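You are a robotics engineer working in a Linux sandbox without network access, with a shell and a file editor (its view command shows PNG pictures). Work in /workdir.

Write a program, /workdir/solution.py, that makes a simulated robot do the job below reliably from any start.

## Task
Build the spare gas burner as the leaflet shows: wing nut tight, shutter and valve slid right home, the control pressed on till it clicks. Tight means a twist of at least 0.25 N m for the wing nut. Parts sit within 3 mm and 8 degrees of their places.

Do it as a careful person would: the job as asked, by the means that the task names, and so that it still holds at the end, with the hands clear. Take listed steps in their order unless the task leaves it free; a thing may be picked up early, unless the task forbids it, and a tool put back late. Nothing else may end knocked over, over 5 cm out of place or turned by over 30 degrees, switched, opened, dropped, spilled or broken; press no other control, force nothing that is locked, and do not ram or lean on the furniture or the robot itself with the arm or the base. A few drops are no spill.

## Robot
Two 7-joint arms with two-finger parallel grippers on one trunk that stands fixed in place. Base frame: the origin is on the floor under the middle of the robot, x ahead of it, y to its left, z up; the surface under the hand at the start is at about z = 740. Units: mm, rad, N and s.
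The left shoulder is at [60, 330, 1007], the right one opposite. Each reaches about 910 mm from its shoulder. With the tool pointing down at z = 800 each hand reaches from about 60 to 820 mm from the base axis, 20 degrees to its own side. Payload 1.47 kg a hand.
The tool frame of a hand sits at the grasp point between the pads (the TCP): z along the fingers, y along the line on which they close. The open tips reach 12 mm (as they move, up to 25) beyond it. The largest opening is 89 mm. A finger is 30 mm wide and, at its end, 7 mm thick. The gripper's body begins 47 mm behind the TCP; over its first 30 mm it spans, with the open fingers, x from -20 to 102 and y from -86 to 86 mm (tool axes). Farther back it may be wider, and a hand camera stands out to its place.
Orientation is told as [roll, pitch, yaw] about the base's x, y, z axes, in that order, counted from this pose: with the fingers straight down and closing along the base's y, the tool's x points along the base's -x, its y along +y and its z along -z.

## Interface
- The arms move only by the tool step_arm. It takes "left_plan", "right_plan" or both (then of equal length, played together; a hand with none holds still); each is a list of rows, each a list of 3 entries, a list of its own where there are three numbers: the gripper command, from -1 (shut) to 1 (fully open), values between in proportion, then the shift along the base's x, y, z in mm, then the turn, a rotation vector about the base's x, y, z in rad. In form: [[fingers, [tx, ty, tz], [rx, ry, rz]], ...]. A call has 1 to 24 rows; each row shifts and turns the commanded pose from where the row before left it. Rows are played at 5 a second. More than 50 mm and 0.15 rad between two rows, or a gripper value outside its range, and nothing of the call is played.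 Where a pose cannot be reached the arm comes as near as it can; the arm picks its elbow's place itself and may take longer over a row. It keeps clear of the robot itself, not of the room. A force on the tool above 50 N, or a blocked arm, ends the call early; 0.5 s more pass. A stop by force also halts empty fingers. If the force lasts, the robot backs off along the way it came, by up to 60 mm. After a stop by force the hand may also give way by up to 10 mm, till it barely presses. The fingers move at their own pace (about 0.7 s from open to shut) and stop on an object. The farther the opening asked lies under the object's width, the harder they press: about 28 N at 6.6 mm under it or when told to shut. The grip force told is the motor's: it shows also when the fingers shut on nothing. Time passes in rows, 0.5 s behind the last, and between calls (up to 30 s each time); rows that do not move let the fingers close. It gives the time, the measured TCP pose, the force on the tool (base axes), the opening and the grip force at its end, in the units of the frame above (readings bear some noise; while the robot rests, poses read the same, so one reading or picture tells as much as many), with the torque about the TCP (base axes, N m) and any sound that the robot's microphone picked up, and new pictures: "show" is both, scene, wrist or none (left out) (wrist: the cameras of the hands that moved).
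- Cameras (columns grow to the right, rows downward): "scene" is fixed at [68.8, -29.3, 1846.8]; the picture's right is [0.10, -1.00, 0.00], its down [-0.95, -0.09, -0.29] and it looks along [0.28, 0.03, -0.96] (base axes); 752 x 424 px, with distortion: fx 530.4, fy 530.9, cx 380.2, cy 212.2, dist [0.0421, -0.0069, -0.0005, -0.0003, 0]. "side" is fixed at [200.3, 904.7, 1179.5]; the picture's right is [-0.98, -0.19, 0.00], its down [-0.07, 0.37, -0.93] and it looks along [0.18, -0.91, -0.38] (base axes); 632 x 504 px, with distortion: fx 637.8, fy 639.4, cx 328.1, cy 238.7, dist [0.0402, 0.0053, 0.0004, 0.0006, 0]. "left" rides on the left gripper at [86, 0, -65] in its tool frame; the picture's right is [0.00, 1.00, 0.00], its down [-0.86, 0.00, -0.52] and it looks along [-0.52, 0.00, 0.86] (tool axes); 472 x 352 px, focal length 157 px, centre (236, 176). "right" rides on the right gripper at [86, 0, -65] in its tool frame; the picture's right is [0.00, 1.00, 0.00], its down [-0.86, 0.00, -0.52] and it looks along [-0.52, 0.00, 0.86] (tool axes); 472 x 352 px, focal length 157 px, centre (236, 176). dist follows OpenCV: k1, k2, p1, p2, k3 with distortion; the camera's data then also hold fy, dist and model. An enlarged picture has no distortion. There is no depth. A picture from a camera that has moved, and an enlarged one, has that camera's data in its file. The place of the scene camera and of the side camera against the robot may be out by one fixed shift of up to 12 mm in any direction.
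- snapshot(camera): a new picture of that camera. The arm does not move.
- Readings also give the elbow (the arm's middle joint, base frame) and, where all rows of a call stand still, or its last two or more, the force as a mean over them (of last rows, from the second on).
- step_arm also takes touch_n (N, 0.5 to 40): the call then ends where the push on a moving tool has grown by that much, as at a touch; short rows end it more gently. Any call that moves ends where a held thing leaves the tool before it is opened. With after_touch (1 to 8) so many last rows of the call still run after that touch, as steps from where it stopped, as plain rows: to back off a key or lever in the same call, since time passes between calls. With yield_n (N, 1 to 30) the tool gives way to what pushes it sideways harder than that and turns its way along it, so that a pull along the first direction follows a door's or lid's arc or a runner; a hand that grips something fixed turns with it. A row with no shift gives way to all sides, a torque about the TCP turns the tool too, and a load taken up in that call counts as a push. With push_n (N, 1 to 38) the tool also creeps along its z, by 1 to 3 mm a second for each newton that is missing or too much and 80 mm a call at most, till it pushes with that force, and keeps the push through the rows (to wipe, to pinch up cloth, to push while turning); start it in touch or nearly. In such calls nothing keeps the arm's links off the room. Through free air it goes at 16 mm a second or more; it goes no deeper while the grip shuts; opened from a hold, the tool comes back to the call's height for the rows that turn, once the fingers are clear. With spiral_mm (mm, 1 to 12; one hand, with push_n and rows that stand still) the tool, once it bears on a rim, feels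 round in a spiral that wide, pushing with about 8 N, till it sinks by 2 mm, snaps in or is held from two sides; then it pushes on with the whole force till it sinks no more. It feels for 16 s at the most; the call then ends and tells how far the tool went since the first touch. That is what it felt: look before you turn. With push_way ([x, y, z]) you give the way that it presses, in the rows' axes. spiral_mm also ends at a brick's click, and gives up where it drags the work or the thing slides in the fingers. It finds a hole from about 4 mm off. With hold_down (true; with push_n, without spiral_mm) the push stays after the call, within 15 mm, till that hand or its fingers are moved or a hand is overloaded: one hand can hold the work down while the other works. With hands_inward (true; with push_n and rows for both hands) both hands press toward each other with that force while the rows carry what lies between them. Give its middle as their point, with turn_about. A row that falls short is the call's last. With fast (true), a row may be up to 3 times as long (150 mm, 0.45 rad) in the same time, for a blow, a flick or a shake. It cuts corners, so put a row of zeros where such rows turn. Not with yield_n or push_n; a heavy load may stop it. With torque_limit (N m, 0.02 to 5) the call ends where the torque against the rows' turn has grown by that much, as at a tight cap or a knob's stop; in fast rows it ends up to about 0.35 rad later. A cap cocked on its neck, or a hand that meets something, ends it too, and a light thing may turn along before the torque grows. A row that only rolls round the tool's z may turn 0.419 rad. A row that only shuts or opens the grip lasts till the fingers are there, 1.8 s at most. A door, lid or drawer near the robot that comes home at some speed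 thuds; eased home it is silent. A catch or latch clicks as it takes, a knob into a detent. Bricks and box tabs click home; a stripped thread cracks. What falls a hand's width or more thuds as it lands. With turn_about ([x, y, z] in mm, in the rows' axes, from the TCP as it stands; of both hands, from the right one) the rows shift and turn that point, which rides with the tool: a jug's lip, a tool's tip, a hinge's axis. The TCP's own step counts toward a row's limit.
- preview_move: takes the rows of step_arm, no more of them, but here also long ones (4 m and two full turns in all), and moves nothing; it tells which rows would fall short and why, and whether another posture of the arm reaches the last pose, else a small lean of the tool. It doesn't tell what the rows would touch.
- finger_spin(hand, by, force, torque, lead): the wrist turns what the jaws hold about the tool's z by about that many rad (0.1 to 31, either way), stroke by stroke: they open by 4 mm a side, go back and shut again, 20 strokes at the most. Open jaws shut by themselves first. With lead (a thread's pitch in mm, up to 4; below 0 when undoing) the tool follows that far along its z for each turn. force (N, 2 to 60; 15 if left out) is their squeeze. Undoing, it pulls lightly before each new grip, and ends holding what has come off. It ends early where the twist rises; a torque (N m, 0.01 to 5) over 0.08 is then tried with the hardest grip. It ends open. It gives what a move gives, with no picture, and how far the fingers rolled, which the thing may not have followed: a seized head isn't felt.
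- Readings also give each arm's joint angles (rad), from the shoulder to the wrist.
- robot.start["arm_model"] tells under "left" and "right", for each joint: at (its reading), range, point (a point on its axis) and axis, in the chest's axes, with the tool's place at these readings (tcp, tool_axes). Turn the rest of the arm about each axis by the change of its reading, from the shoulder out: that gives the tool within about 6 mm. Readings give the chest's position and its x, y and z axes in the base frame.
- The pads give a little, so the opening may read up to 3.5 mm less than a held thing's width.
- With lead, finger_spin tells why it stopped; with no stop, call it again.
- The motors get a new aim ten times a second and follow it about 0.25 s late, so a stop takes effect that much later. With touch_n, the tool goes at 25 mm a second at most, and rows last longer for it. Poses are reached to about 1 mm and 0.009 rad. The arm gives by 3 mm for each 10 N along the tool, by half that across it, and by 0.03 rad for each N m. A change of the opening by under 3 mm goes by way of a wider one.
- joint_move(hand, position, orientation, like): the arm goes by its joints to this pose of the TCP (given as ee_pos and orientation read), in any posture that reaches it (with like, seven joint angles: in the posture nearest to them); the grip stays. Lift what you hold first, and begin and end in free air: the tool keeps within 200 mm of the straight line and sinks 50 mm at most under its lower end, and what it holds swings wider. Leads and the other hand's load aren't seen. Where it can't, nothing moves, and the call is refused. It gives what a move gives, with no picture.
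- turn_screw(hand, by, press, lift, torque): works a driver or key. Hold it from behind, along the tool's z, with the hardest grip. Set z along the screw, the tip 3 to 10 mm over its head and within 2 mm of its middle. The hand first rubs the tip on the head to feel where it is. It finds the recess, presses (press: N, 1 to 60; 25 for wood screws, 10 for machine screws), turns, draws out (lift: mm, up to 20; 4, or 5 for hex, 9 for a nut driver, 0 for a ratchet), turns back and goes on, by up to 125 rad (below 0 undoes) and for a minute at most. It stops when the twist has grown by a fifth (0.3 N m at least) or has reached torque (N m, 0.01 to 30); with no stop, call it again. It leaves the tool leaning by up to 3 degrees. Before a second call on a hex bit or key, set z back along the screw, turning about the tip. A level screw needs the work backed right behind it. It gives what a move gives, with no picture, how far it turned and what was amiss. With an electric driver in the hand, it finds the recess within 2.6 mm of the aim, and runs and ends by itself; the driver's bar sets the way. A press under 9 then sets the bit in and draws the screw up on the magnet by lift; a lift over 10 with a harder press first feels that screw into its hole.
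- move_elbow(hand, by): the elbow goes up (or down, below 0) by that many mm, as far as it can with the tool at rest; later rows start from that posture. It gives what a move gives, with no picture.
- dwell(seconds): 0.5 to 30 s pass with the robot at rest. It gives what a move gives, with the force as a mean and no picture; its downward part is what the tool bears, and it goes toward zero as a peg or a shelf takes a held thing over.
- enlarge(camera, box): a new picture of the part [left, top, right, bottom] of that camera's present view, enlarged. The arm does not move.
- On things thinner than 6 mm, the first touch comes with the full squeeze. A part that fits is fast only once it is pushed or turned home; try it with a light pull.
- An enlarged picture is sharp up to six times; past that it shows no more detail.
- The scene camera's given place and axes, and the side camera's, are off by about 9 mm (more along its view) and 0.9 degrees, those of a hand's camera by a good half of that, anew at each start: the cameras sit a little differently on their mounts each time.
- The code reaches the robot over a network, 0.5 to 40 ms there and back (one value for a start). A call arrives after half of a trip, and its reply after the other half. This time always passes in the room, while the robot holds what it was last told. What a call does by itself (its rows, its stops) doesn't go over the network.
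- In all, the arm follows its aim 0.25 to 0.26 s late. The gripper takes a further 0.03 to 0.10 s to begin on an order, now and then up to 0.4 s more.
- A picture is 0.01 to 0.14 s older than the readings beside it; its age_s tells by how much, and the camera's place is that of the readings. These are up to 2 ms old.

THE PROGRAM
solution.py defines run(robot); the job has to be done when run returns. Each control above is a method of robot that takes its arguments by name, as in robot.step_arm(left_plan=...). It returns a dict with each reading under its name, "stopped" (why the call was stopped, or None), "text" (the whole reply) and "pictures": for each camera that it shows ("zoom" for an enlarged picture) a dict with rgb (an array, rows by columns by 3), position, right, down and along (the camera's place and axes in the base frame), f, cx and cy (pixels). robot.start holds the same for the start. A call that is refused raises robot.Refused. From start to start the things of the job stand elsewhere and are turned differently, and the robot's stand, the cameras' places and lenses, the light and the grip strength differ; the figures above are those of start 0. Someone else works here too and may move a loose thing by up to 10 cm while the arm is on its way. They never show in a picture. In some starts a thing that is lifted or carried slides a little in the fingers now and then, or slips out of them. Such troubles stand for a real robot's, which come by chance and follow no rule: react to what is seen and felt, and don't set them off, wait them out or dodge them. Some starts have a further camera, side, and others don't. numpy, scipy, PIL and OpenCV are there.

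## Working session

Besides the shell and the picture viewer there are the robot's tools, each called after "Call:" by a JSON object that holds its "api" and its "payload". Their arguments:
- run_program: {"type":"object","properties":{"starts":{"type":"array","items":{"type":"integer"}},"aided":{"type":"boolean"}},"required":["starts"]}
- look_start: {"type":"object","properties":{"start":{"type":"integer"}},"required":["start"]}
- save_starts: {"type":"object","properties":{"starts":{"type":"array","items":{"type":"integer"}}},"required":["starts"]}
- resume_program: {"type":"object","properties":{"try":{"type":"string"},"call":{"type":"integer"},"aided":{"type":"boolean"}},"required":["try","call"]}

Start 0 reads:
time: 0.0
left_ee_pos: [396.4, 239.2, 1090.3]
left_orientation: [0.0, 0.0, 0.002]
left_wrist_force: [-0.2, -0.5, -0.5]
left_torque: [-0.01, 0.02, -0.02]
left_width: 89.1
left_grasp_force: 0.0
left_joint angles: [0.62, -0.456, -0.271, 2.107, -0.119, 1.478, -2.756]
left_elbow: [-1.1, 391.5, 1289.9]
right_ee_pos: [428.3, -175.8, 1047.9]
right_orientation: [0.0, -0.002, 0.0]
right_wrist_force: [-0.5, -0.1, 0.4]
right_torque: [-0.01, -0.01, 0.01]
right_width: 88.9
right_grasp_force: 0.0
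right_joint angles: [1.464, -0.468, -0.869, 2.075, -0.358, 1.393, -2.424]
right_elbow: [88.0, -436.6, 1285.8]
chest position: [0.2, -0.0, 1007.1]
chest axes: [[1.0, 0.0004, 0.0], [-0.0004, 1.0, 0.0], [0.0, 0.0, 1.0]]
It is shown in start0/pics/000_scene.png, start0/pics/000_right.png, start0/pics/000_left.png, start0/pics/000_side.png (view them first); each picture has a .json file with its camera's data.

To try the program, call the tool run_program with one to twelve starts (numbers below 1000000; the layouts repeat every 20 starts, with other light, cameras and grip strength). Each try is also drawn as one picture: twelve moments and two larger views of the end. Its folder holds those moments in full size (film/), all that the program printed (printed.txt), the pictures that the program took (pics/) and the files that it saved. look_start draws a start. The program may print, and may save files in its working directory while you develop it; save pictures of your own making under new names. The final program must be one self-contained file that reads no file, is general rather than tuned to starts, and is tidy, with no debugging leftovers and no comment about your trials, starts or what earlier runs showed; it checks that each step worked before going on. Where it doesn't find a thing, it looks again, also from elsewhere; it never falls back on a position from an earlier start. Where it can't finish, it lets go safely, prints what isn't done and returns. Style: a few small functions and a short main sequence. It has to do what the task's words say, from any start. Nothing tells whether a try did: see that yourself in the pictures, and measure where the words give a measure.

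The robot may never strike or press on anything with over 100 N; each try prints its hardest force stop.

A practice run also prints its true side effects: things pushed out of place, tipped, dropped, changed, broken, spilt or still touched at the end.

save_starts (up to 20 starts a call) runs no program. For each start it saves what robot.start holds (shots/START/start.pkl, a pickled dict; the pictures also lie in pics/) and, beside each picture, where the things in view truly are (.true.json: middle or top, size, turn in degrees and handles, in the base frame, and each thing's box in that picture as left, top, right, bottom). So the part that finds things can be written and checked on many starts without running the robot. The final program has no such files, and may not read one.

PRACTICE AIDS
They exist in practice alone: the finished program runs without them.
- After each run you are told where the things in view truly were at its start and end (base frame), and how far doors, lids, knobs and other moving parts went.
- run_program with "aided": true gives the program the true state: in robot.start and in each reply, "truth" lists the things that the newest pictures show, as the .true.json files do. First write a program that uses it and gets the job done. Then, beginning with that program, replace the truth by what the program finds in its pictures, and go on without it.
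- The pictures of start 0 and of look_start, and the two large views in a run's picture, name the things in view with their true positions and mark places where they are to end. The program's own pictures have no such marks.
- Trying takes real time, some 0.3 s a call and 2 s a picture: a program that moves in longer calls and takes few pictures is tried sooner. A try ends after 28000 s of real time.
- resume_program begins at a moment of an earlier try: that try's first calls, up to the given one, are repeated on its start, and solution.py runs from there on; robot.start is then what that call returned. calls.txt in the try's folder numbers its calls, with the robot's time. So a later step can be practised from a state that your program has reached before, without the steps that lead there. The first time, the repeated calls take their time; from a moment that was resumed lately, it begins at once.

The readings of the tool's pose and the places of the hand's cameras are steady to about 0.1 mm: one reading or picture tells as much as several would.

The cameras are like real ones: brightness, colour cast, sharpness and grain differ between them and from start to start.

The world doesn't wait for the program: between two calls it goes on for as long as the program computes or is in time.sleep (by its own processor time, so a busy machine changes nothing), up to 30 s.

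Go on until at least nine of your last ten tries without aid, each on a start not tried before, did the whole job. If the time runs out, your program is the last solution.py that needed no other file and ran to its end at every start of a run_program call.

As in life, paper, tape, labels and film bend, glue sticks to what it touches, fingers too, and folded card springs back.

```bash
cd /workdir; ls -laR . | head -50; cat start0/pics/*.json
```

```text
.:
total 16
drwxr-xr-x  4 agent agent 4096 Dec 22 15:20 .
drwxr-xr-x 22 root  root  4096 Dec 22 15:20 ..
drwxr-xr-x  2 agent agent 4096 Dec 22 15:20 pics
drwxr-xr-x  3 agent agent 4096 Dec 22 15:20 start0

./pics:
total 8
drwxr-xr-x 2 agent agent 4096 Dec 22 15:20 .
drwxr-xr-x 4 agent agent 4096 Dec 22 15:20 ..

./start0:
total 12
drwxr-xr-x 3 agent agent 4096 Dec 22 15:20 .
drwxr-xr-x 4 agent agent 4096 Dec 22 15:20 ..
drwxr-xr-x 2 agent agent 4096 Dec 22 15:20 pics

./start0/pics:
total 1360
drwxr-xr-x 2 agent agent   4096 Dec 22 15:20 .
drwxr-xr-x 3 agent agent   4096 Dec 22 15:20 ..
-rw-r--r-- 1 agent agent    193 Jan  1  1970 000_left.json
-rw-r--r-- 1 agent agent 233197 Jan  1  1970 000_left.png
-rw-r--r-- 1 agent agent    195 Jan  1  1970 000_right.json
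-rw-r--r-- 1 agent agent 239564 Jan  1  1970 000_right.png
-rw-r--r-- 1 agent agent    275 Jan  1  1970 000_scene.json
-rw-r--r-- 1 agent agent 427415 Jan  1  1970 000_scene.png
-rw-r--r-- 1 agent agent    273 Jan  1  1970 000_side.json
-rw-r--r-- 1 agent agent 461852 Jan  1  1970 000_side.png
{"position": [309.7, 238.8, 1154.5], "right": [-0.0021, 1.0, -0.0003], "down": [0.8566, 0.002, 0.5161], "along": [0.5161, 0.0009, -0.8566], "f": 157.2, "cx": 236.0, "cy": 176.0, "age_s": 0.108}{"position": [341.2, -175.6, 1112.9], "right": [-0.0013, 1.0, -0.0002], "down": [0.8559, 0.0012, 0.5171], "along": [0.5171, 0.0005, -0.8559], "f": 157.2, "cx": 236.0, "cy": 176.0, "age_s": 0.107}{"position": [68.8, -29.3, 1846.8], "right": [0.0977, -0.9952, 0.0], "down": [-0.9537, -0.0936, -0.2857], "along": [0.2843, 0.0279, -0.9583], "f": 530.4, "cx": 380.2, "cy": 212.2, "fy": 530.9, "dist": [0.0421, -0.0069, -0.0005, -0.0003, 0], "model": "radial", "age_s": 0.111}{"position": [200.3, 904.7, 1179.5], "right": [-0.982, -0.1891, 0.0], "down": [-0.0713, 0.3701, -0.9263], "along": [0.1752, -0.9095, -0.3769], "f": 637.8, "cx": 328.1, "cy": 238.7, "fy": 639.4, "dist": [0.0402, 0.0053, 0.0004, 0.0006, 0], "model": "radial", "age_s": 0.121}
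```

View /workdir/start0/pics/000_scene.png

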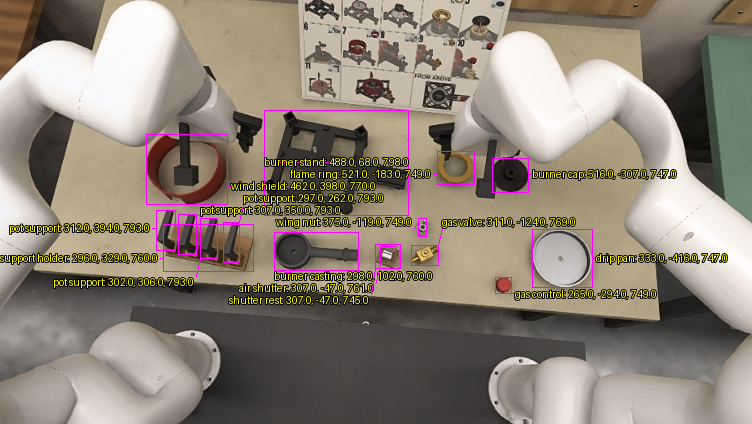

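View /workdir/start0/pics/000_right.png

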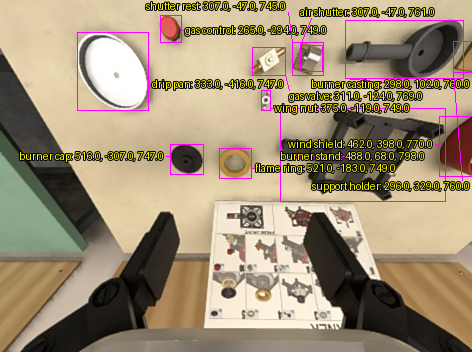

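View /workdir/start0/pics/000_left.png

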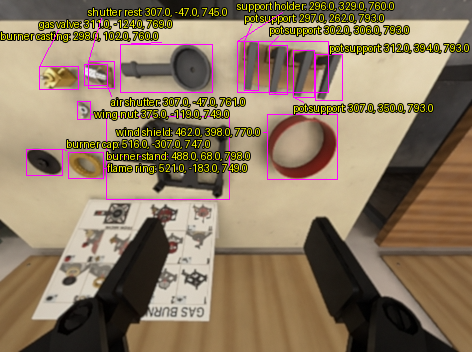

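View /workdir/start0/pics/000_side.png

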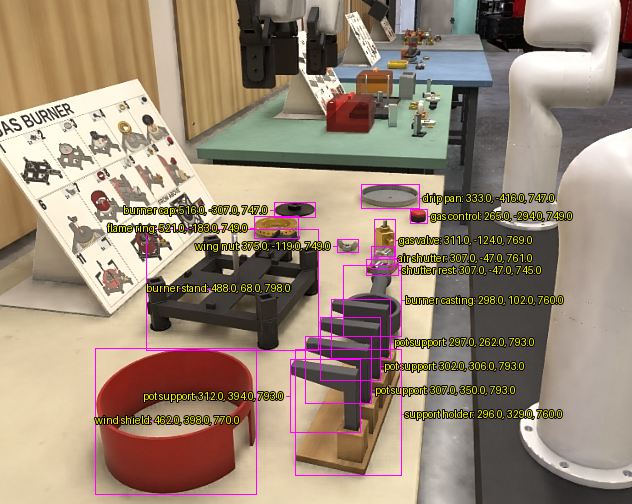

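Call:
{"api": "save_starts", "payload": {"starts": [0,1,2,3,4,5,6,7,8,9,10,11,12,13,14,15,16,17,18,19]}}

```text
shots/0: start.pkl, pics/000_scene.true.json, pics/000_right.true.json, pics/000_left.true.json, pics/000_side.true.json
shots/1: start.pkl, pics/000_scene.true.json, pics/000_right.true.json, pics/000_left.true.json, pics/000_side.true.json
shots/2: start.pkl, pics/000_scene.true.json, pics/000_right.true.json, pics/000_left.true.json, pics/000_side.true.json
shots/3: start.pkl, pics/000_scene.true.json, pics/000_right.true.json, pics/000_left.true.json, pics/000_side.true.json
shots/4: start.pkl, pics/000_scene.true.json, pics/000_right.true.json, pics/000_left.true.json, pics/000_side.true.json
shots/5: start.pkl, pics/000_scene.true.json, pics/000_right.true.json, pics/000_left.true.json, pics/000_side.true.json
shots/6: start.pkl, pics/000_scene.true.json, pics/000_right.true.json, pics/000_left.true.json, pics/000_side.true.json
shots/7: start.pkl, pics/000_scene.true.json, pics/000_right.true.json, pics/000_left.true.json, pics/000_side.true.json
shots/8: start.pkl, pics/000_scene.true.json, pics/000_right.true.json, pics/000_left.true.json, pics/000_side.true.json
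shots/9: start.pkl, pics/000_scene.true.json, pics/000_right.true.json, pics/000_left.true.json, pics/000_side.true.json
shots/10: start.pkl, pics/000_scene.true.json, pics/000_right.true.json, pics/000_left.true.json, pics/000_side.true.json
shots/11: start.pkl, pics/000_scene.true.json, pics/000_right.true.json, pics/000_left.true.json, pics/000_side.true.json
shots/12: start.pkl, pics/000_scene.true.json, pics/000_right.true.json, pics/000_left.true.json, pics/000_side.true.json
shots/13: start.pkl, pics/000_scene.true.json, pics/000_right.true.json, pics/000_left.true.json, pics/000_side.true.json
shots/14: start.pkl, pics/000_scene.true.json, pics/000_right.true.json, pics/000_left.true.json, pics/000_side.true.json
shots/15: start.pkl, pics/000_scene.true.json, pics/000_right.true.json, pics/000_left.true.json, pics/000_side.true.json
shots/16: start.pkl, pics/000_scene.true.json, pics/000_right.true.json, pics/000_left.true.json, pics/000_side.true.json
shots/17: start.pkl, pics/000_scene.true.json, pics/000_right.true.json, pics/000_left.true.json, pics/000_side.true.json
shots/18: start.pkl, pics/000_scene.true.json, pics/000_right.true.json, pics/000_left.true.json, pics/000_side.true.json
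shots/19: start.pkl, pics/000_scene.true.json, pics/000_right.true.json, pics/000_left.true.json, pics/000_side.true.json
```

```bash
cd /workdir; ls -R shots | head -40; cat shots/0/pics/*scene*.true.json; nproc; free -g; python3 -c "import cv2,scipy,numpy,sys;print(cv2.__version__,scipy.__version__,numpy.__version__,sys.version)"; pip list 2>/dev/null
```

```text
shots:
0
1
10
11
12
13
14
15
16
17
18
19
2
3
4
5
6
7
8
9

shots/0:
pics
start.pkl

shots/0/pics:
000_left.json
000_left.png
000_left.true.json
000_right.json
000_right.png
000_right.true.json
000_scene.json
000_scene.png
000_scene.true.json
000_side.json
000_side.png
000_side.true.json

{"time_s": 0.0, "things": [{"name": "burner stand", "centre": [488.0, 68.0, 798.0], "size": [289.0, 187.0, 116.0], "yaw": -97.0, "tilt": 0, "foot_top_z": [740.0, 856.0], "box": [264, 110, 408, 215]}, {"name": "drip pan", "centre": [333.0, -416.0, 747.0], "size": [124.0, 124.0, 14.0], "yaw": 153.0, "tilt": 0, "foot_top_z": [740.0, 754.0], "box": [532, 229, 592, 287]}, {"name": "burner casting", "centre": [298.0, 102.0, 760.0], "size": [173.0, 76.0, 41.0], "yaw": -90.0, "tilt": 0, "foot_top_z": [740.0, 781.0], "box": [274, 232, 358, 270]}, {"name": "flame ring", "centre": [521.0, -183.0, 749.0], "size": [80.0, 80.0, 17.0], "yaw": 145.0, "tilt": 0, "foot_top_z": [740.0, 757.0], "box": [437, 151, 474, 184]}, {"name": "burner cap", "centre": [516.0, -307.0, 747.0], "size": [82.0, 82.0, 14.0], "yaw": -3.0, "tilt": 0, "foot_top_z": [740.0, 753.0], "box": [492, 158, 528, 192]}, {"name": "wind shield", "centre": [462.0, 398.0, 770.0], "size": [150.0, 150.0, 60.0], "yaw": 168.0, "tilt": 0, "foot_top_z": [740.0, 800.0], "box": [146, 134, 227, 204]}, {"name": "gas valve", "centre": [311.0, -124.0, 769.0], "size": [61.0, 24.0, 59.0], "yaw":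 -59.0, "tilt": 0, "foot_top_z": [740.0, 799.0], "box": [411, 245, 438, 265]}, {"name": "air shutter", "centre": [307.0, -47.0, 761.0], "size": [33.0, 33.0, 20.0], "yaw": -16.0, "tilt": 90, "foot_top_z": [745.0, 778.0], "box": [380, 246, 395, 263]}, {"name": "pot support", "centre": [312.0, 394.0, 793.0], "size": [64.0, 12.0, 92.0], "yaw": 174.0, "tilt": 2, "foot_top_z": [746.0, 840.0], "box": [156, 210, 175, 250]}, {"name": "pot support", "centre": [307.0, 350.0, 793.0], "size": [64.0, 12.0, 92.0], "yaw": 174.0, "tilt": 2, "foot_top_z": [746.0, 840.0], "box": [178, 214, 196, 254]}, {"name": "pot support", "centre": [302.0, 306.0, 793.0], "size": [64.0, 12.0, 92.0], "yaw": 174.0, "tilt": 2, "foot_top_z": [746.0, 840.0], "box": [200, 218, 217, 258]}, {"name": "pot support", "centre": [297.0, 262.0, 793.0], "size": [64.0, 12.0, 92.0], "yaw": 174.0, "tilt": 2, "foot_top_z": [746.0, 840.0], "box": [223, 222, 239, 262]}, {"name": "wing nut", "centre": [375.0, -119.0, 749.0], "size": [39.0, 17.0, 19.0], "yaw": -12.0, "tilt": 0, "foot_top_z": [740.0, 759.0], "box": [418, 218, 426, 236]}, {"name": "gas control", "centre": [265.0, -294.0, 749.0], "size": [32.0, 32.0, 18.0], "yaw": 161.0, "tilt": 0, "foot_top_z": [740.0, 758.0], "box": [495, 277, 511, 293]}, {"name": "shutter rest", "centre": [307.0, -47.0, 745.0], "size": [40.0, 40.0, 10.0], "yaw": -106.0, "tilt": 0, "foot_top_z": [740.0, 750.0], "box": [375, 244, 400, 268]}, {"name": "support holder", "centre": [296.0, 329.0, 760.0], "size": [170.0, 70.0, 40.0], "yaw": -96.0, "tilt": 0, "foot_top_z": [740.0, 780.0], "box": [163, 224, 253, 271]}]}2
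               total        used        free      shared  buff/cache   available
Mem:               3           0           3           0           0           3
Swap:              0           0           0
4.12.0 1.16.1 2.3.5 3.13.15 (main, Aug  5 2026, 12:25:43) [GCC 15.3.0]
```

```bash
cd /workdir; cat > dump.py <<'E'
import pickle,json,numpy as np,cv2
s=pickle.load(open('shots/0/start.pkl','rb'))
for k,v in s.items():
    if k!='pictures': print(k,':',v)
for k,v in s['pictures'].items(): print(k,{a:(b if a!='rgb' else b.shape) for a,b in v.items()})
for i in range(20):
    s=pickle.load(open(f'shots/{i}/start.pkl','rb'))
    t=json.load(open(f'shots/{i}/pics/000_scene.true.json'))['things']
    print(i,s['left_ee_pos'],s['right_ee_pos'],s['pictures']['scene']['position'],s['chest position'] if 'chest position' in s else '')
    print('   ',' | '.join(f"{x['name'].split()[-1]} {int(x['centre'][0])},{int(x['centre'][1])},{int(x['foot_top_z'][0])} y{int(x['yaw'])}" for x in t))
for j in range(0,20,6):
    ims=[cv2.imread(f'shots/{i}/pics/000_scene.png') for i in range(j,min(j+6,20))]
    ims=[cv2.resize(i,(752,424)) for i in ims]
    while len(ims)<6: ims.append(ims[0]*0)
    cv2.imwrite(f'pics/m{j}.png',np.vstack([np.hstack(ims[k:k+2]) for k in (0,2,4)]))
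E
python3 dump.py
```

```text
stopped : None
text : time: 0.0
left_ee_pos: [396.4, 239.2, 1090.3]
left_orientation: [0.0, 0.0, 0.002]
left_wrist_force: [-0.2, -0.5, -0.5]
left_torque: [-0.01, 0.02, -0.02]
left_width: 89.1
left_grasp_force: 0.0
left_joint angles: [0.62, -0.456, -0.271, 2.107, -0.119, 1.478, -2.756]
left_elbow: [-1.1, 391.5, 1289.9]
right_ee_pos: [428.3, -175.8, 1047.9]
right_orientation: [0.0, -0.002, 0.0]
right_wrist_force: [-0.5, -0.1, 0.4]
right_torque: [-0.01, -0.01, 0.01]
right_width: 88.9
right_grasp_force: 0.0
right_joint angles: [1.464, -0.468, -0.869, 2.075, -0.358, 1.393, -2.424]
right_elbow: [88.0, -436.6, 1285.8]
chest position: [0.2, -0.0, 1007.1]
chest axes: [[1.0, 0.0004, 0.0], [-0.0004, 1.0, 0.0], [0.0, 0.0, 1.0]]
time : 0.0
left_ee_pos : [396.4, 239.2, 1090.3]
left_orientation : [0.0, 0.0, 0.002]
left_wrist_force : [-0.2, -0.5, -0.5]
left_torque : [-0.01, 0.02, -0.02]
left_width : 89.1
left_grasp_force : 0.0
left_joint angles : [0.62, -0.456, -0.271, 2.107, -0.119, 1.478, -2.756]
left_elbow : [-1.1, 391.5, 1289.9]
right_ee_pos : [428.3, -175.8, 1047.9]
right_orientation : [0.0, -0.002, 0.0]
right_wrist_force : [-0.5, -0.1, 0.4]
right_torque : [-0.01, -0.01, 0.01]
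right_width : 88.9
right_grasp_force : 0.0
right_joint angles : [1.464, -0.468, -0.869, 2.075, -0.358, 1.393, -2.424]
right_elbow : [88.0, -436.6, 1285.8]
chest position : [0.2, -0.0, 1007.1]
chest axes : [[1.0, 0.0004, 0.0], [-0.0004, 1.0, 0.0], [0.0, 0.0, 1.0]]
arm_model : {'left': {'at': [0.61872, -0.45605, -0.27053, 2.10626, -0.11851, 1.4776, -2.75518], 'range': [[-3.05433, 3.05433], [-2.02458, 2.05949], [-3.05433, 3.05433], [-0.05236, 3.15905], [-3.05433, 3.05433], [-1.65806, 3.10669], [-3.05433, 3.05433]], 'point': [[60.0, 330.0, 0.0], [60.0, 330.0, 0.0], [-45.1, 404.9, 263.1], [0.0, 389.9, 285.3], [326.0, 267.4, 330.1], [326.0, 267.4, 330.1], [396.5, 238.8, 233.1]], 'axis': [[0.0, 0.0, -1.0], [0.5801, 0.8146, 0.0], [0.3588, -0.2555, -0.8978], [0.3635, 0.9241, -0.1177], [-0.9225, 0.3747, 0.093], [0.3763, 0.9265, 0.0], [-0.0001, 0.0, 1.0]], 'slides': [False, False, False, False, False, False, False], 'tcp': [396.5, 238.8, 83.3], 'tool_axes': [[-1.0, -0.0005, -0.0001], [-0.0005, 1.0, 0.0], [0.0001, 0.0, -1.0]]}, 'right': {'at': [1.46485, -0.46757, -0.8697, 2.07502, -0.35849, 1.39225, -2.42356], 'range': [[-3.05433, 3.05433], [-2.02458, 2.05949], [-3.05433, 3.05433], [-0.05236, 3.15905], [-3.05433, 3.05433], [-1.65806, 3.10669], [-3.05433, 3.05433]], 'point': [[60.0, -330.0, 0.0], [60.0, -330.0, 0.0], [46.0, -461.3, 261.6], [89.1, -435.5, 276.8], [370.6, -225.8, 287.7], [370.6, -225.8, 287.7], [428.0, -175.9, 190.8]], 'axis': [[0.0, 0.0, 1.0], [-0.9944, 0.1057, 0.0], [-0.0476, -0.4481, 0.8927], [-0.5693, 0.7465, 0.3444], [0.7416, 0.6471, -0.1767], [-0.6576, 0.7534, -0.0011], [0.0013, -0.0003, -1.0]], 'slides': [False, False, False, False, False, False, False], 'tcp': [428.2, -175.9, 41.0], 'tool_axes': [[-1.0, 0.0004, -0.0013], [0.0004, 1.0, -0.0003], [0.0013, -0.0003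, -1.0]]}}
scene {'position': array([  68.8,  -29.3, 1846.8]), 'right': array([ 0.0977, -0.9952,  0.    ]), 'down': array([-0.9537, -0.0936, -0.2857]), 'along': array([ 0.2843,  0.0279, -0.9583]), 'f': 530.4, 'cx': 380.2, 'cy': 212.2, 'fy': 530.9, 'dist': array([ 0.0421, -0.0069, -0.0005, -0.0003,  0.    ]), 'model': 'radial', 'age_s': 0.111, 'rgb': (424, 752, 3)}
right {'position': array([ 341.2, -175.6, 1112.9]), 'right': array([-1.3e-03,  1.0e+00, -2.0e-04]), 'down': array([0.8559, 0.0012, 0.5171]), 'along': array([ 5.171e-01,  5.000e-04, -8.559e-01]), 'f': 157.2, 'cx': 236.0, 'cy': 176.0, 'age_s': 0.107, 'rgb': (352, 472, 3)}
left {'position': array([ 309.7,  238.8, 1154.5]), 'right': array([-2.1e-03,  1.0e+00, -3.0e-04]), 'down': array([0.8566, 0.002 , 0.5161]), 'along': array([ 0.5161,  0.0009, -0.8566]), 'f': 157.2, 'cx': 236.0, 'cy': 176.0, 'age_s': 0.108, 'rgb': (352, 472, 3)}
side {'position': array([ 200.3,  904.7, 1179.5]), 'right': array([-0.982 , -0.1891,  0.    ]), 'down': array([-0.0713,  0.3701, -0.9263]), 'along': array([ 0.1752, -0.9095, -0.3769]), 'f': 637.8, 'cx': 328.1, 'cy': 238.7, 'fy': 639.4, 'dist': array([0.0402, 0.0053, 0.0004, 0.0006, 0.    ]), 'model': 'radial', 'age_s': 0.121, 'rgb': (504, 632, 3)}
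0 [396.4, 239.2, 1090.3] [428.3, -175.8, 1047.9] [  68.8  -29.3 1846.8] [0.2, -0.0, 1007.1]
    stand 488,68,740 y-97 | pan 333,-416,740 y153 | casting 298,102,740 y-90 | ring 521,-183,740 y145 | cap 516,-307,740 y-3 | shield 462,398,740 y168 | valve 311,-124,740 y-59 | shutter 307,-47,745 y-16 | support 312,394,746 y174 | support 307,350,746 y174 | support 302,306,746 y174 | support 297,262,746 y174 | nut 375,-119,740 y-12 | control 265,-294,740 y161 | rest 307,-47,740 y-106 | holder 296,329,740 y-96
1 [450.9, 104.9, 1005.7] [376.0, -269.7, 1111.3] [ 699.2 -116.4 1844.9] [0.1, 0.0, 1006.8]
    stand 623,-32,740 y-87 | pan 492,-460,740 y-73 | casting 425,7,740 y-90 | ring 606,-239,740 y0 | cap 647,-459,740 y-143 | shield 739,269,740 y-35 | valve 468,-219,740 y60 | shutter 454,-139,745 y6 | support 469,315,746 y-166 | support 480,272,746 y-166 | support 491,230,746 y-166 | support 502,187,746 y-166 | nut 672,-362,740 y-158 | control 412,-295,740 y-65 | holder 477,249,740 y-76 | rest 454,-139,740 y-84
2 [459.0, 59.7, 983.6] [374.5, -272.0, 1077.9] [ 383.7  120.1 2234.7] [-0.0, -0.1, 1007.1]
    stand 489,-51,740 y88 | pan 401,-393,740 y123 | casting 276,68,740 y-63 | ring 658,-265,740 y100 | cap 545,-347,740 y-178 | shield 506,390,740 y-143 | valve 334,-216,740 y64 | shutter 272,-80,745 y23 | support 325,411,746 y-173 | support 330,367,746 y-173 | support 336,323,746 y-173 | support 341,280,746 y-173 | nut 389,-241,740 y-74 | control 274,-184,740 y69 | leaflet 731,74,740 y-91 | rest 272,-80,740 y-67
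3 [364.2, 143.6, 1100.9] [416.5, -285.1, 1076.8] [ 687.3 -117.8 1841.4] [0.1, -0.0, 1006.7]
    stand 572,-30,740 y-83 | pan 398,-365,740 y-86 | casting 391,97,740 y-89 | ring 576,-269,740 y3 | cap 568,-403,740 y82 | shield 614,371,740 y29 | valve 430,-159,740 y-80 | shutter 367,-43,745 y9 | support 433,403,746 y163 | support 420,361,746 y163 | support 408,319,746 y163 | support 395,277,746 y163 | nut 444,-256,740 y-167 | control 369,-203,740 y-107 | rest 367,-43,740 y-81 | holder 406,343,740 y-107
4 [409.9, 215.0, 1079.2] [433.0, -163.8, 1070.5] [  45.2  -42.4 1802.1] [-0.2, 0.0, 1007.0]
    stand 551,66,740 y-98 | pan 419,-384,740 y2 | casting 330,120,740 y-91 | ring 598,-170,740 y-91 | cap 573,-332,740 y10 | shield 556,373,740 y38 | valve 405,-146,740 y-121 | shutter 344,-24,745 y-38 | support 335,395,746 y-175 | support 339,352,746 y-175 | support 343,308,746 y-175 | support 346,264,746 y-175 | nut 393,-225,740 y17 | control 339,-139,740 y-74 | holder 332,329,740 y-85 | rest 344,-24,740 y-128
5 [430.8, 168.7, 1053.9] [420.9, -192.8, 1083.9] [ 197.2   97.5 1864.7] [0.0, -0.2, 1007.0]
    stand 474,3,740 y-86 | pan 339,-344,740 y1 | casting 308,75,740 y-91 | ring 547,-257,740 y3 | cap 478,-399,740 y171 | shield 537,381,740 y-105 | valve 356,-203,740 y-102 | shutter 313,-99,745 y-33 | support 295,366,746 y-159 | support 311,325,746 y-159 | support 327,284,746 y-159 | support 342,243,746 y-159 | nut 468,-195,740 y151 | control 276,-237,740 y-111 | holder 311,301,740 y-69 | rest 313,-99,740 y-123
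6 [507.7, 96.8, 1024.5] [420.8, -192.3, 1029.4] [ 320.6  -77.9 1891. ] [0.1, 0.1, 1006.6]
    stand 584,-54,740 y-88 | pan 498,-359,740 y-97 | casting 415,8,740 y-88 | ring 686,-270,740 y94 | cap 719,-468,740 y8 | shield 660,276,740 y-17 | valve 426,-193,740 y-55 | shutter 450,-120,745 y0 | support 438,292,746 y-175 | support 442,248,746 y-175 | support 445,204,746 y-175 | support 449,161,746 y-175 | nut 730,-173,740 y63 | control 388,-270,740 y92 | rest 450,-120,740 y-90 | holder 435,226,740 y-85
7 [382.2, 85.4, 1083.1] [471.1, -425.2, 1047.4] [ 143.8   22.4 1840.6] [0.1, -0.1, 1007.1]
    stand 553,-89,740 y-86 | pan 418,-505,740 y-81 | casting 339,58,740 y62 | ring 648,-367,740 y-161 | cap 525,-341,740 y123 | shield 556,303,740 y-112 | valve 406,-210,740 y77 | shutter 336,-168,745 y-22 | support 382,331,746 y173 | support 377,287,746 y173 | support 372,244,746 y173 | support 367,200,746 y173 | nut 397,-356,740 y-102 | control 400,-281,740 y-33 | holder 366,267,740 y-97 | rest 336,-168,740 y-112
8 [441.0, 140.1, 1037.5] [444.4, -211.9, 1075.2] [ 210.   257.3 1829.8] [-0.0, -0.0, 1007.0]
    stand 537,40,740 y-90 | pan 389,-273,740 y-92 | casting 361,116,740 y74 | ring 646,-278,740 y177 | cap 525,-293,740 y114 | shield 574,311,740 y-116 | valve 370,-155,740 y33 | shutter 388,-25,745 y-17 | support 417,471,746 y153 | support 398,432,746 y153 | support 378,392,746 y153 | support 358,353,746 y153 | nut 510,-149,740 y-56 | control 290,-255,740 y-16 | rest 388,-25,740 y-107 | holder 380,416,740 y-117
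9 [431.6, 167.2, 1005.3] [425.4, -182.2, 1055.5] [  22.4  -60.7 1777. ] [0.2, -0.1, 1006.8]
    stand 503,32,740 y-86 | pan 338,-300,740 y72 | casting 260,170,740 y-106 | ring 509,-182,740 y-84 | cap 533,-303,740 y75 | shield 576,328,740 y-19 | valve 295,-91,740 y38 | shutter 289,39,745 y-2 | support 290,437,746 y-159 | support 306,396,746 y-159 | support 322,355,746 y-159 | support 338,314,746 y-159 | nut 346,-173,740 y-81 | control 278,-180,740 y-25 | rest 289,39,740 y-92 | holder 306,372,740 y-69
10 [355.5, 164.1, 1100.5] [439.7, -144.6, 1048.2] [ 117.6   42.9 1839.2] [-0.2, -0.0, 1007.1]
    stand 502,70,740 y-90 | pan 318,-400,740 y-3 | casting 315,220,740 y-110 | ring 561,-208,740 y-68 | cap 469,-358,740 y-19 | shield 537,366,740 y-89 | valve 350,-113,740 y159 | shutter 274,-6,745 y1 | support 385,478,746 y152 | support 364,439,746 y152 | support 344,400,746 y152 | support 324,361,746 y152 | nut 348,-175,740 y84 | control 410,-259,740 y-110 | rest 274,-6,740 y-89 | leaflet 743,16,740 y-89
11 [369.9, 128.6, 1082.7] [395.3, -240.5, 1092.4] [ 402.3   89.5 1933.3] [-0.1, 0.0, 1007.0]
    stand 486,-14,740 y-97 | pan 463,-408,740 y-119 | casting 307,128,740 y-86 | ring 574,-256,740 y-79 | cap 606,-443,740 y89 | shield 579,358,740 y93 | valve 267,-149,740 y114 | shutter 301,-70,745 y-4 | support 368,422,746 y-163 | support 381,380,746 y-163 | support 394,338,746 y-163 | support 407,295,746 y-163 | nut 480,-266,740 y98 | control 328,-252,740 y-25 | rest 301,-70,740 y-94 | holder 379,356,740 y-73
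12 [459.1, 58.9, 982.4] [352.4, -299.9, 1105.6] [ 153.9 -131.3 1906.5] [-0.1, 0.0, 1007.0]
    stand 508,-53,740 y-85 | pan 336,-483,740 y-94 | casting 317,-26,740 y-84 | ring 476,-308,740 y-124 | cap 550,-529,740 y-147 | shield 490,280,740 y69 | valve 333,-282,740 y-86 | shutter 325,-163,745 y-12 | support 332,246,746 y171 | support 325,202,746 y171 | support 318,159,746 y171 | support 311,115,746 y171 | nut 394,-329,740 y85 | control 289,-361,740 y-63 | holder 313,182,740 y-99 | leaflet 757,-2,740 y-93
13 [408.8, 217.0, 1077.2] [378.9, -98.4, 1077.8] [ 693.8   77.8 2203.5] [-0.0, -0.0, 1006.9]
    stand 500,53,740 y90 | pan 310,-329,740 y-99 | casting 330,175,740 y-85 | ring 499,-175,740 y7 | cap 540,-351,740 y-48 | shield 556,387,740 y143 | valve 358,-10,740 y-98 | shutter 298,43,745 y19 | support 352,441,746 y-178 | support 353,397,746 y-178 | support 354,353,746 y-178 | support 355,309,746 y-178 | nut 347,-108,740 y-170 | control 370,-173,740 y-10 | holder 345,374,740 y-88 | rest 298,43,740 y-71
14 [368.7, 132.5, 1092.1] [401.0, -231.1, 1098.7] [  44.1 -153.1 1804.4] [0.1, 0.2, 1007.2]
    stand 502,40,740 y-88 | pan 291,-339,740 y-93 | casting 320,120,740 y-72 | ring 489,-207,740 y174 | cap 465,-409,740 y111 | shield 476,324,740 y178 | valve 381,-217,740 y139 | shutter 303,-108,745 y7 | support 343,427,746 y180 | support 343,383,746 y180 | support 343,339,746 y180 | support 343,295,746 y180 | nut 419,-300,740 y110 | control 364,-123,740 y-72 | rest 303,-108,740 y-83 | holder 334,361,740 y-90
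15 [444.0, 130.6, 1049.2] [400.4, -231.8, 1066.4] [ 237.  -104.6 1897.8] [0.1, -0.1, 1006.9]
    stand 545,-69,740 y-91 | pan 373,-443,740 y-157 | casting 338,28,740 y-94 | ring 597,-283,740 y-112 | cap 552,-511,740 y-149 | shield 588,215,740 y170 | valve 401,-184,740 y-90 | shutter 399,-107,745 y24 | support 356,295,746 y171 | support 349,252,746 y171 | support 342,209,746 y171 | support 335,165,746 y171 | nut 483,-311,740 y-78 | control 359,-262,740 y-34 | holder 337,232,740 y-99 | rest 399,-107,740 y-66
16 [383.0, 259.9, 1059.8] [383.4, -80.3, 1091.7] [  17.1 -243.5 2191. ] [-0.0, -0.1, 1007.0]
    stand 515,111,740 y-88 | pan 416,-394,740 y176 | casting 280,157,740 y-91 | ring 597,-264,740 y-111 | cap 592,-385,740 y-112 | shield 526,411,740 y-64 | valve 370,5,740 y-68 | shutter 318,-70,745 y18 | support 347,485,746 y172 | support 341,441,746 y172 | support 335,398,746 y172 | support 329,354,746 y172 | nut 351,-128,740 y-149 | control 427,-133,740 y158 | holder 329,421,740 y-98 | rest 318,-70,740 y-72
17 [438.6, 147.9, 1038.2] [363.2, -146.7, 1101.2] [  -7.9 -337.4 2174.1] [0.1, 0.1, 1007.0]
    stand 543,12,740 y-83 | pan 416,-484,740 y-13 | casting 329,136,740 y-92 | ring 665,-260,740 y172 | cap 588,-447,740 y18 | shield 574,297,740 y-45 | valve 511,-200,740 y-102 | shutter 396,-134,745 y0 | support 361,395,746 y-170 | support 368,352,746 y-170 | support 375,308,746 y-170 | support 383,265,746 y-170 | nut 584,-234,740 y85 | control 416,-348,740 y-2 | holder 363,329,740 y-80 | rest 396,-134,740 y-90
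18 [464.4, 249.7, 1031.9] [423.4, -186.7, 1031.9] [  71.   133.1 1848.2] [0.1, 0.1, 1007.0]
    stand 542,68,740 y-96 | pan 381,-287,740 y-74 | casting 361,148,740 y78 | ring 598,-188,740 y-79 | cap 588,-336,740 y99 | shield 628,460,740 y35 | valve 347,-90,740 y0 | shutter 370,-22,745 y-17 | support 360,450,746 y-175 | support 364,406,746 y-175 | support 368,363,746 y-175 | support 372,319,746 y-175 | nut 486,-155,740 y-21 | control 408,-146,740 y104 | holder 357,384,740 y-85 | rest 370,-22,740 y-107
19 [442.6, 135.7, 1045.4] [363.3, -146.5, 1085.0] [ 884.3  -21.7 1788.1] [0.1, 0.1, 1007.0]
    stand 627,32,740 y-86 | pan 435,-357,740 y180 | casting 438,128,740 y-85 | ring 721,-207,740 y88 | cap 515,-204,740 y-13 | shield 732,363,740 y-7 | valve 455,-82,740 y14 | shutter 464,-2,745 y-6 | support 450,453,746 y-155 | support 469,413,746 y-155 | support 488,374,746 y-155 | support 507,334,746 y-155 | nut 584,-333,740 y-70 | control 425,-168,740 y-10 | rest 464,-2,740 y-96 | holder 471,390,740 y-65
```

View /workdir/pics/m0.png

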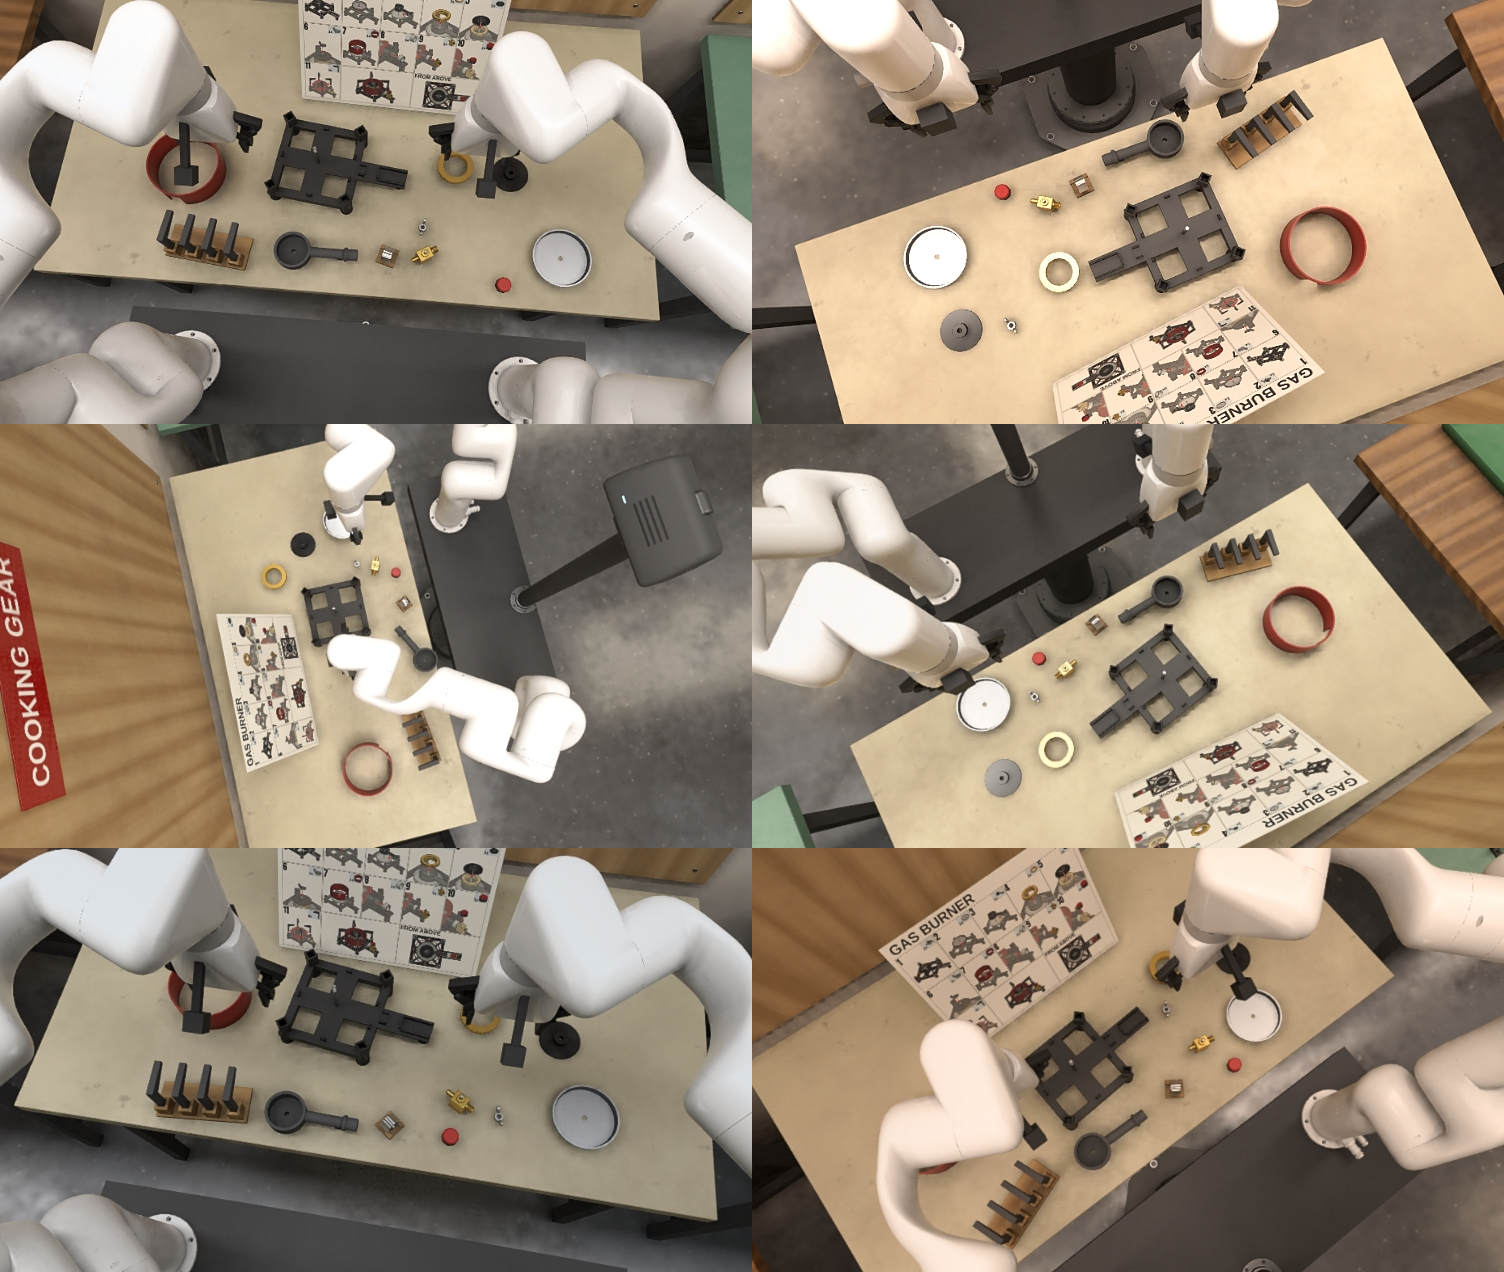

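```bash
cd /workdir; cat > solution.py <<'E'
import numpy as np, pickle, time
from PIL import Image
def run(robot):
    def z(name,cam,box):
        t=time.time()
        r=robot.enlarge(camera=cam,box=box)
        p=r['pictures']['zoom']
        print(name,p['rgb'].shape,{k:v for k,v in p.items() if k!='rgb'},time.time()-t, r.get('time'))
        Image.fromarray(p['rgb']).save(name+'.png')
        return r
    print(robot.start.get('truth'))
    r=robot.step_arm(right_plan=[[1,[2,20,0],[0,-0.04,0]]]*10,left_plan=[[1,[-5,25,0],[0,0,0]]]*10,show='both')
    print(r['text'])
    r=z('leaf','right',[136,60,336,260])
    print(r['text'], r.keys())
    z('leaf1','right',[150,80,250,160])
    z('leaf2','right',[230,80,330,160])
    z('leaf3','right',[150,150,250,230])
    z('leaf4','right',[230,150,330,230])
    z('s_stand','side',[140,220,330,360])
    z('s_valve','side',[330,205,435,290])
    z('s_ring','side',[235,180,340,265])
    z('s_sup','side',[280,280,410,480])
    z('t_stand','scene',[260,105,412,220])
    z('t_valve','scene',[340,210,465,280])
E
```

```text
(no output)
```

Call:
{"api": "run_program", "payload": {"starts": [0], "aided": true}}

```text
start 0: the program ran to its end; ended at 5 s after 12 calls; force stops 0; side effects: none; picture: runs/002_start0/film.png
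truly, at the start (base frame, mm): burner stand middle [488.0, 68.0, 798.0], turned -97.0 degrees; drip pan middle [333.0, -416.0, 747.0], turned 153.0 degrees; burner casting middle [298.0, 102.0, 760.0], turned -90.0 degrees; flame ring middle [521.0, -183.0, 749.0], turned 145.0 degrees; burner cap middle [516.0, -307.0, 747.0], turned -3.0 degrees; wind shield middle [462.0, 398.0, 770.0], turned 168.0 degrees; gas valve middle [311.0, -124.0, 769.0], turned -59.0 degrees; air shutter middle [307.0, -47.0, 761.0], turned -16.0 degrees; pot support middle [312.0, 394.0, 793.0], turned 174.0 degrees; pot support middle [307.0, 350.0, 793.0], turned 174.0 degrees; pot support middle [302.0, 306.0, 793.0], turned 174.0 degrees; pot support middle [297.0, 262.0, 793.0], turned 174.0 degrees; wing nut middle [375.0, -119.0, 749.0], turned -12.0 degrees; gas control middle [265.0, -294.0, 749.0], turned 161.0 degrees; shutter rest middle [307.0, -47.0, 745.0], turned -106.0 degrees; support holder middle [296.0, 329.0, 760.0], turned -96.0 degrees
truly, at the end (base frame, mm): burner stand middle [488.0, 68.0, 798.0], turned -97.0 degrees; drip pan middle [333.0, -416.0, 747.0], turned 153.0 degrees; burner casting middle [298.0, 102.0, 760.0], turned -90.0 degrees; flame ring middle [521.0, -183.0, 749.0], turned 145.0 degrees; burner cap middle [516.0, -307.0, 747.0], turned -3.0 degrees; wind shield middle [462.0, 398.0, 770.0], turned 168.0 degrees; gas valve middle [311.0, -124.0, 769.0], turned -59.0 degrees; air shutter middle [307.0, -47.0, 761.0], turned -16.0 degrees; pot support middle [312.0, 394.0, 793.0], turned 174.0 degrees; pot support middle [307.0, 350.0, 793.0], turned 174.0 degrees; pot support middle [302.0, 306.0, 793.0], turned 174.0 degrees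; pot support middle [297.0, 262.0, 793.0], turned 174.0 degrees; wing nut middle [375.0, -119.0, 749.0], turned -12.0 degrees; gas control middle [265.0, -294.0, 749.0], turned 161.0 degrees; shutter rest middle [307.0, -47.0, 745.0], turned -106.0 degrees; leaflet middle [751.0, -35.0, 873.0], turned -92.0 degrees
': array([ 342.4,   23.6, 1074.4]), 'right': array([4.e-04, 1.e+00, 8.e-04]), 'down': array([ 0.5864, -0.0009,  0.81  ]), 'along': array([ 8.100e-01,  1.000e-04, -5.864e-01]), 'f': 691.7, 'cx': 42.4, 'cy': 422.4, 'age_s': 0.098} 0.2854466438293457 None
leaf3 (352, 472, 3) {'position': array([ 342.4,   23.6, 1074.3]), 'right': array([5.e-04, 1.e+00, 7.e-04]), 'down': array([ 5.864e-01, -8.000e-04,  8.100e-01]), 'along': array([ 0.81  ,  0.    , -0.5864]), 'f': 691.7, 'cx': 394.4, 'cy': 114.4, 'age_s': 0.117} 0.2688100337982178 None
leaf4 (352, 472, 3) {'position': array([ 342.4,   23.7, 1074.3]), 'right': array([4.e-04, 1.e+00, 6.e-04]), 'down': array([ 5.864e-01, -7.000e-04,  8.100e-01]), 'along': array([ 0.81  ,  0.    , -0.5864]), 'f': 691.7, 'cx': 42.4, 'cy': 114.4, 'age_s': 0.094} 0.25578808784484863 None
s_stand (504, 632, 3) {'position': array([ 200.3,  904.7, 1179.5]), 'right': array([-0.982 , -0.1891,  0.    ]), 'down': array([-0.0713,  0.3701, -0.9263]), 'along': array([ 0.1752, -0.9095, -0.3769]), 'f': 2127.0, 'cx': 625.4, 'cy': 81.8, 'age_s': 0.094} 0.6321024894714355 None
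s_valve (504, 632, 3) {'position': array([ 200.3,  904.7, 1179.5]), 'right': array([-0.982 , -0.1891,  0.    ]), 'down': array([-0.0713,  0.3701, -0.9263]), 'along': array([ 0.1752, -0.9095, -0.3769]), 'f': 3795.0, 'cx': -7.5, 'cy': 199.8, 'age_s': 0.117} 0.6289587020874023 None
s_ring (504, 632, 3) {'position': array([ 200.3,  904.7, 1179.5]), 'right': array([-0.982 , -0.1891,  0.    ]), 'down': array([-0.0713,  0.3701, -0.9263]), 'along': array([ 0.1752, -0.9095, -0.3769]), 'f': 3795.0, 'cx': 557.3, 'cy': 348.3, 'age_s': 0.117} 0.5906155109405518 None
s_sup (504, 632, 3) {'position': array([ 200.3,  904.7, 1179.5]), 'right': array([-0.982 , -0.1891,  0.    ]), 'down': array([-0.0713,  0.3701, -0.9263]), 'along': array([ 0.1752, -0.9095, -0.3769]), 'f': 1623.9, 'cx': 272.9, 'cy': -104.9, 'age_s': 0.107} 0.606701135635376 None
t_stand (421, 752, 3) {'position': array([  68.8,  -29.3, 1846.8]), 'right': array([ 0.0977, -0.9952,  0.    ]), 'down': array([-0.9537, -0.0936, -0.2857]), 'along': array([ 0.2843,  0.0279, -0.9583]), 'f': 1945.6, 'cx': 537.5, 'cy': 391.8, 'age_s': 0.11} 0.7326755523681641 None
t_valve (421, 752, 3) {'position': array([  68.8,  -29.3, 1846.8]), 'right': array([ 0.0977, -0.9952,  0.    ]), 'down': array([-0.9537, -0.0936, -0.2857]), 'along': array([ 0.2843,  0.0279, -0.9583]), 'f': 3193.3, 'cx': 242.0, 'cy': 13.0, 'age_s': 0.109} 0.7842957973480225 None
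```

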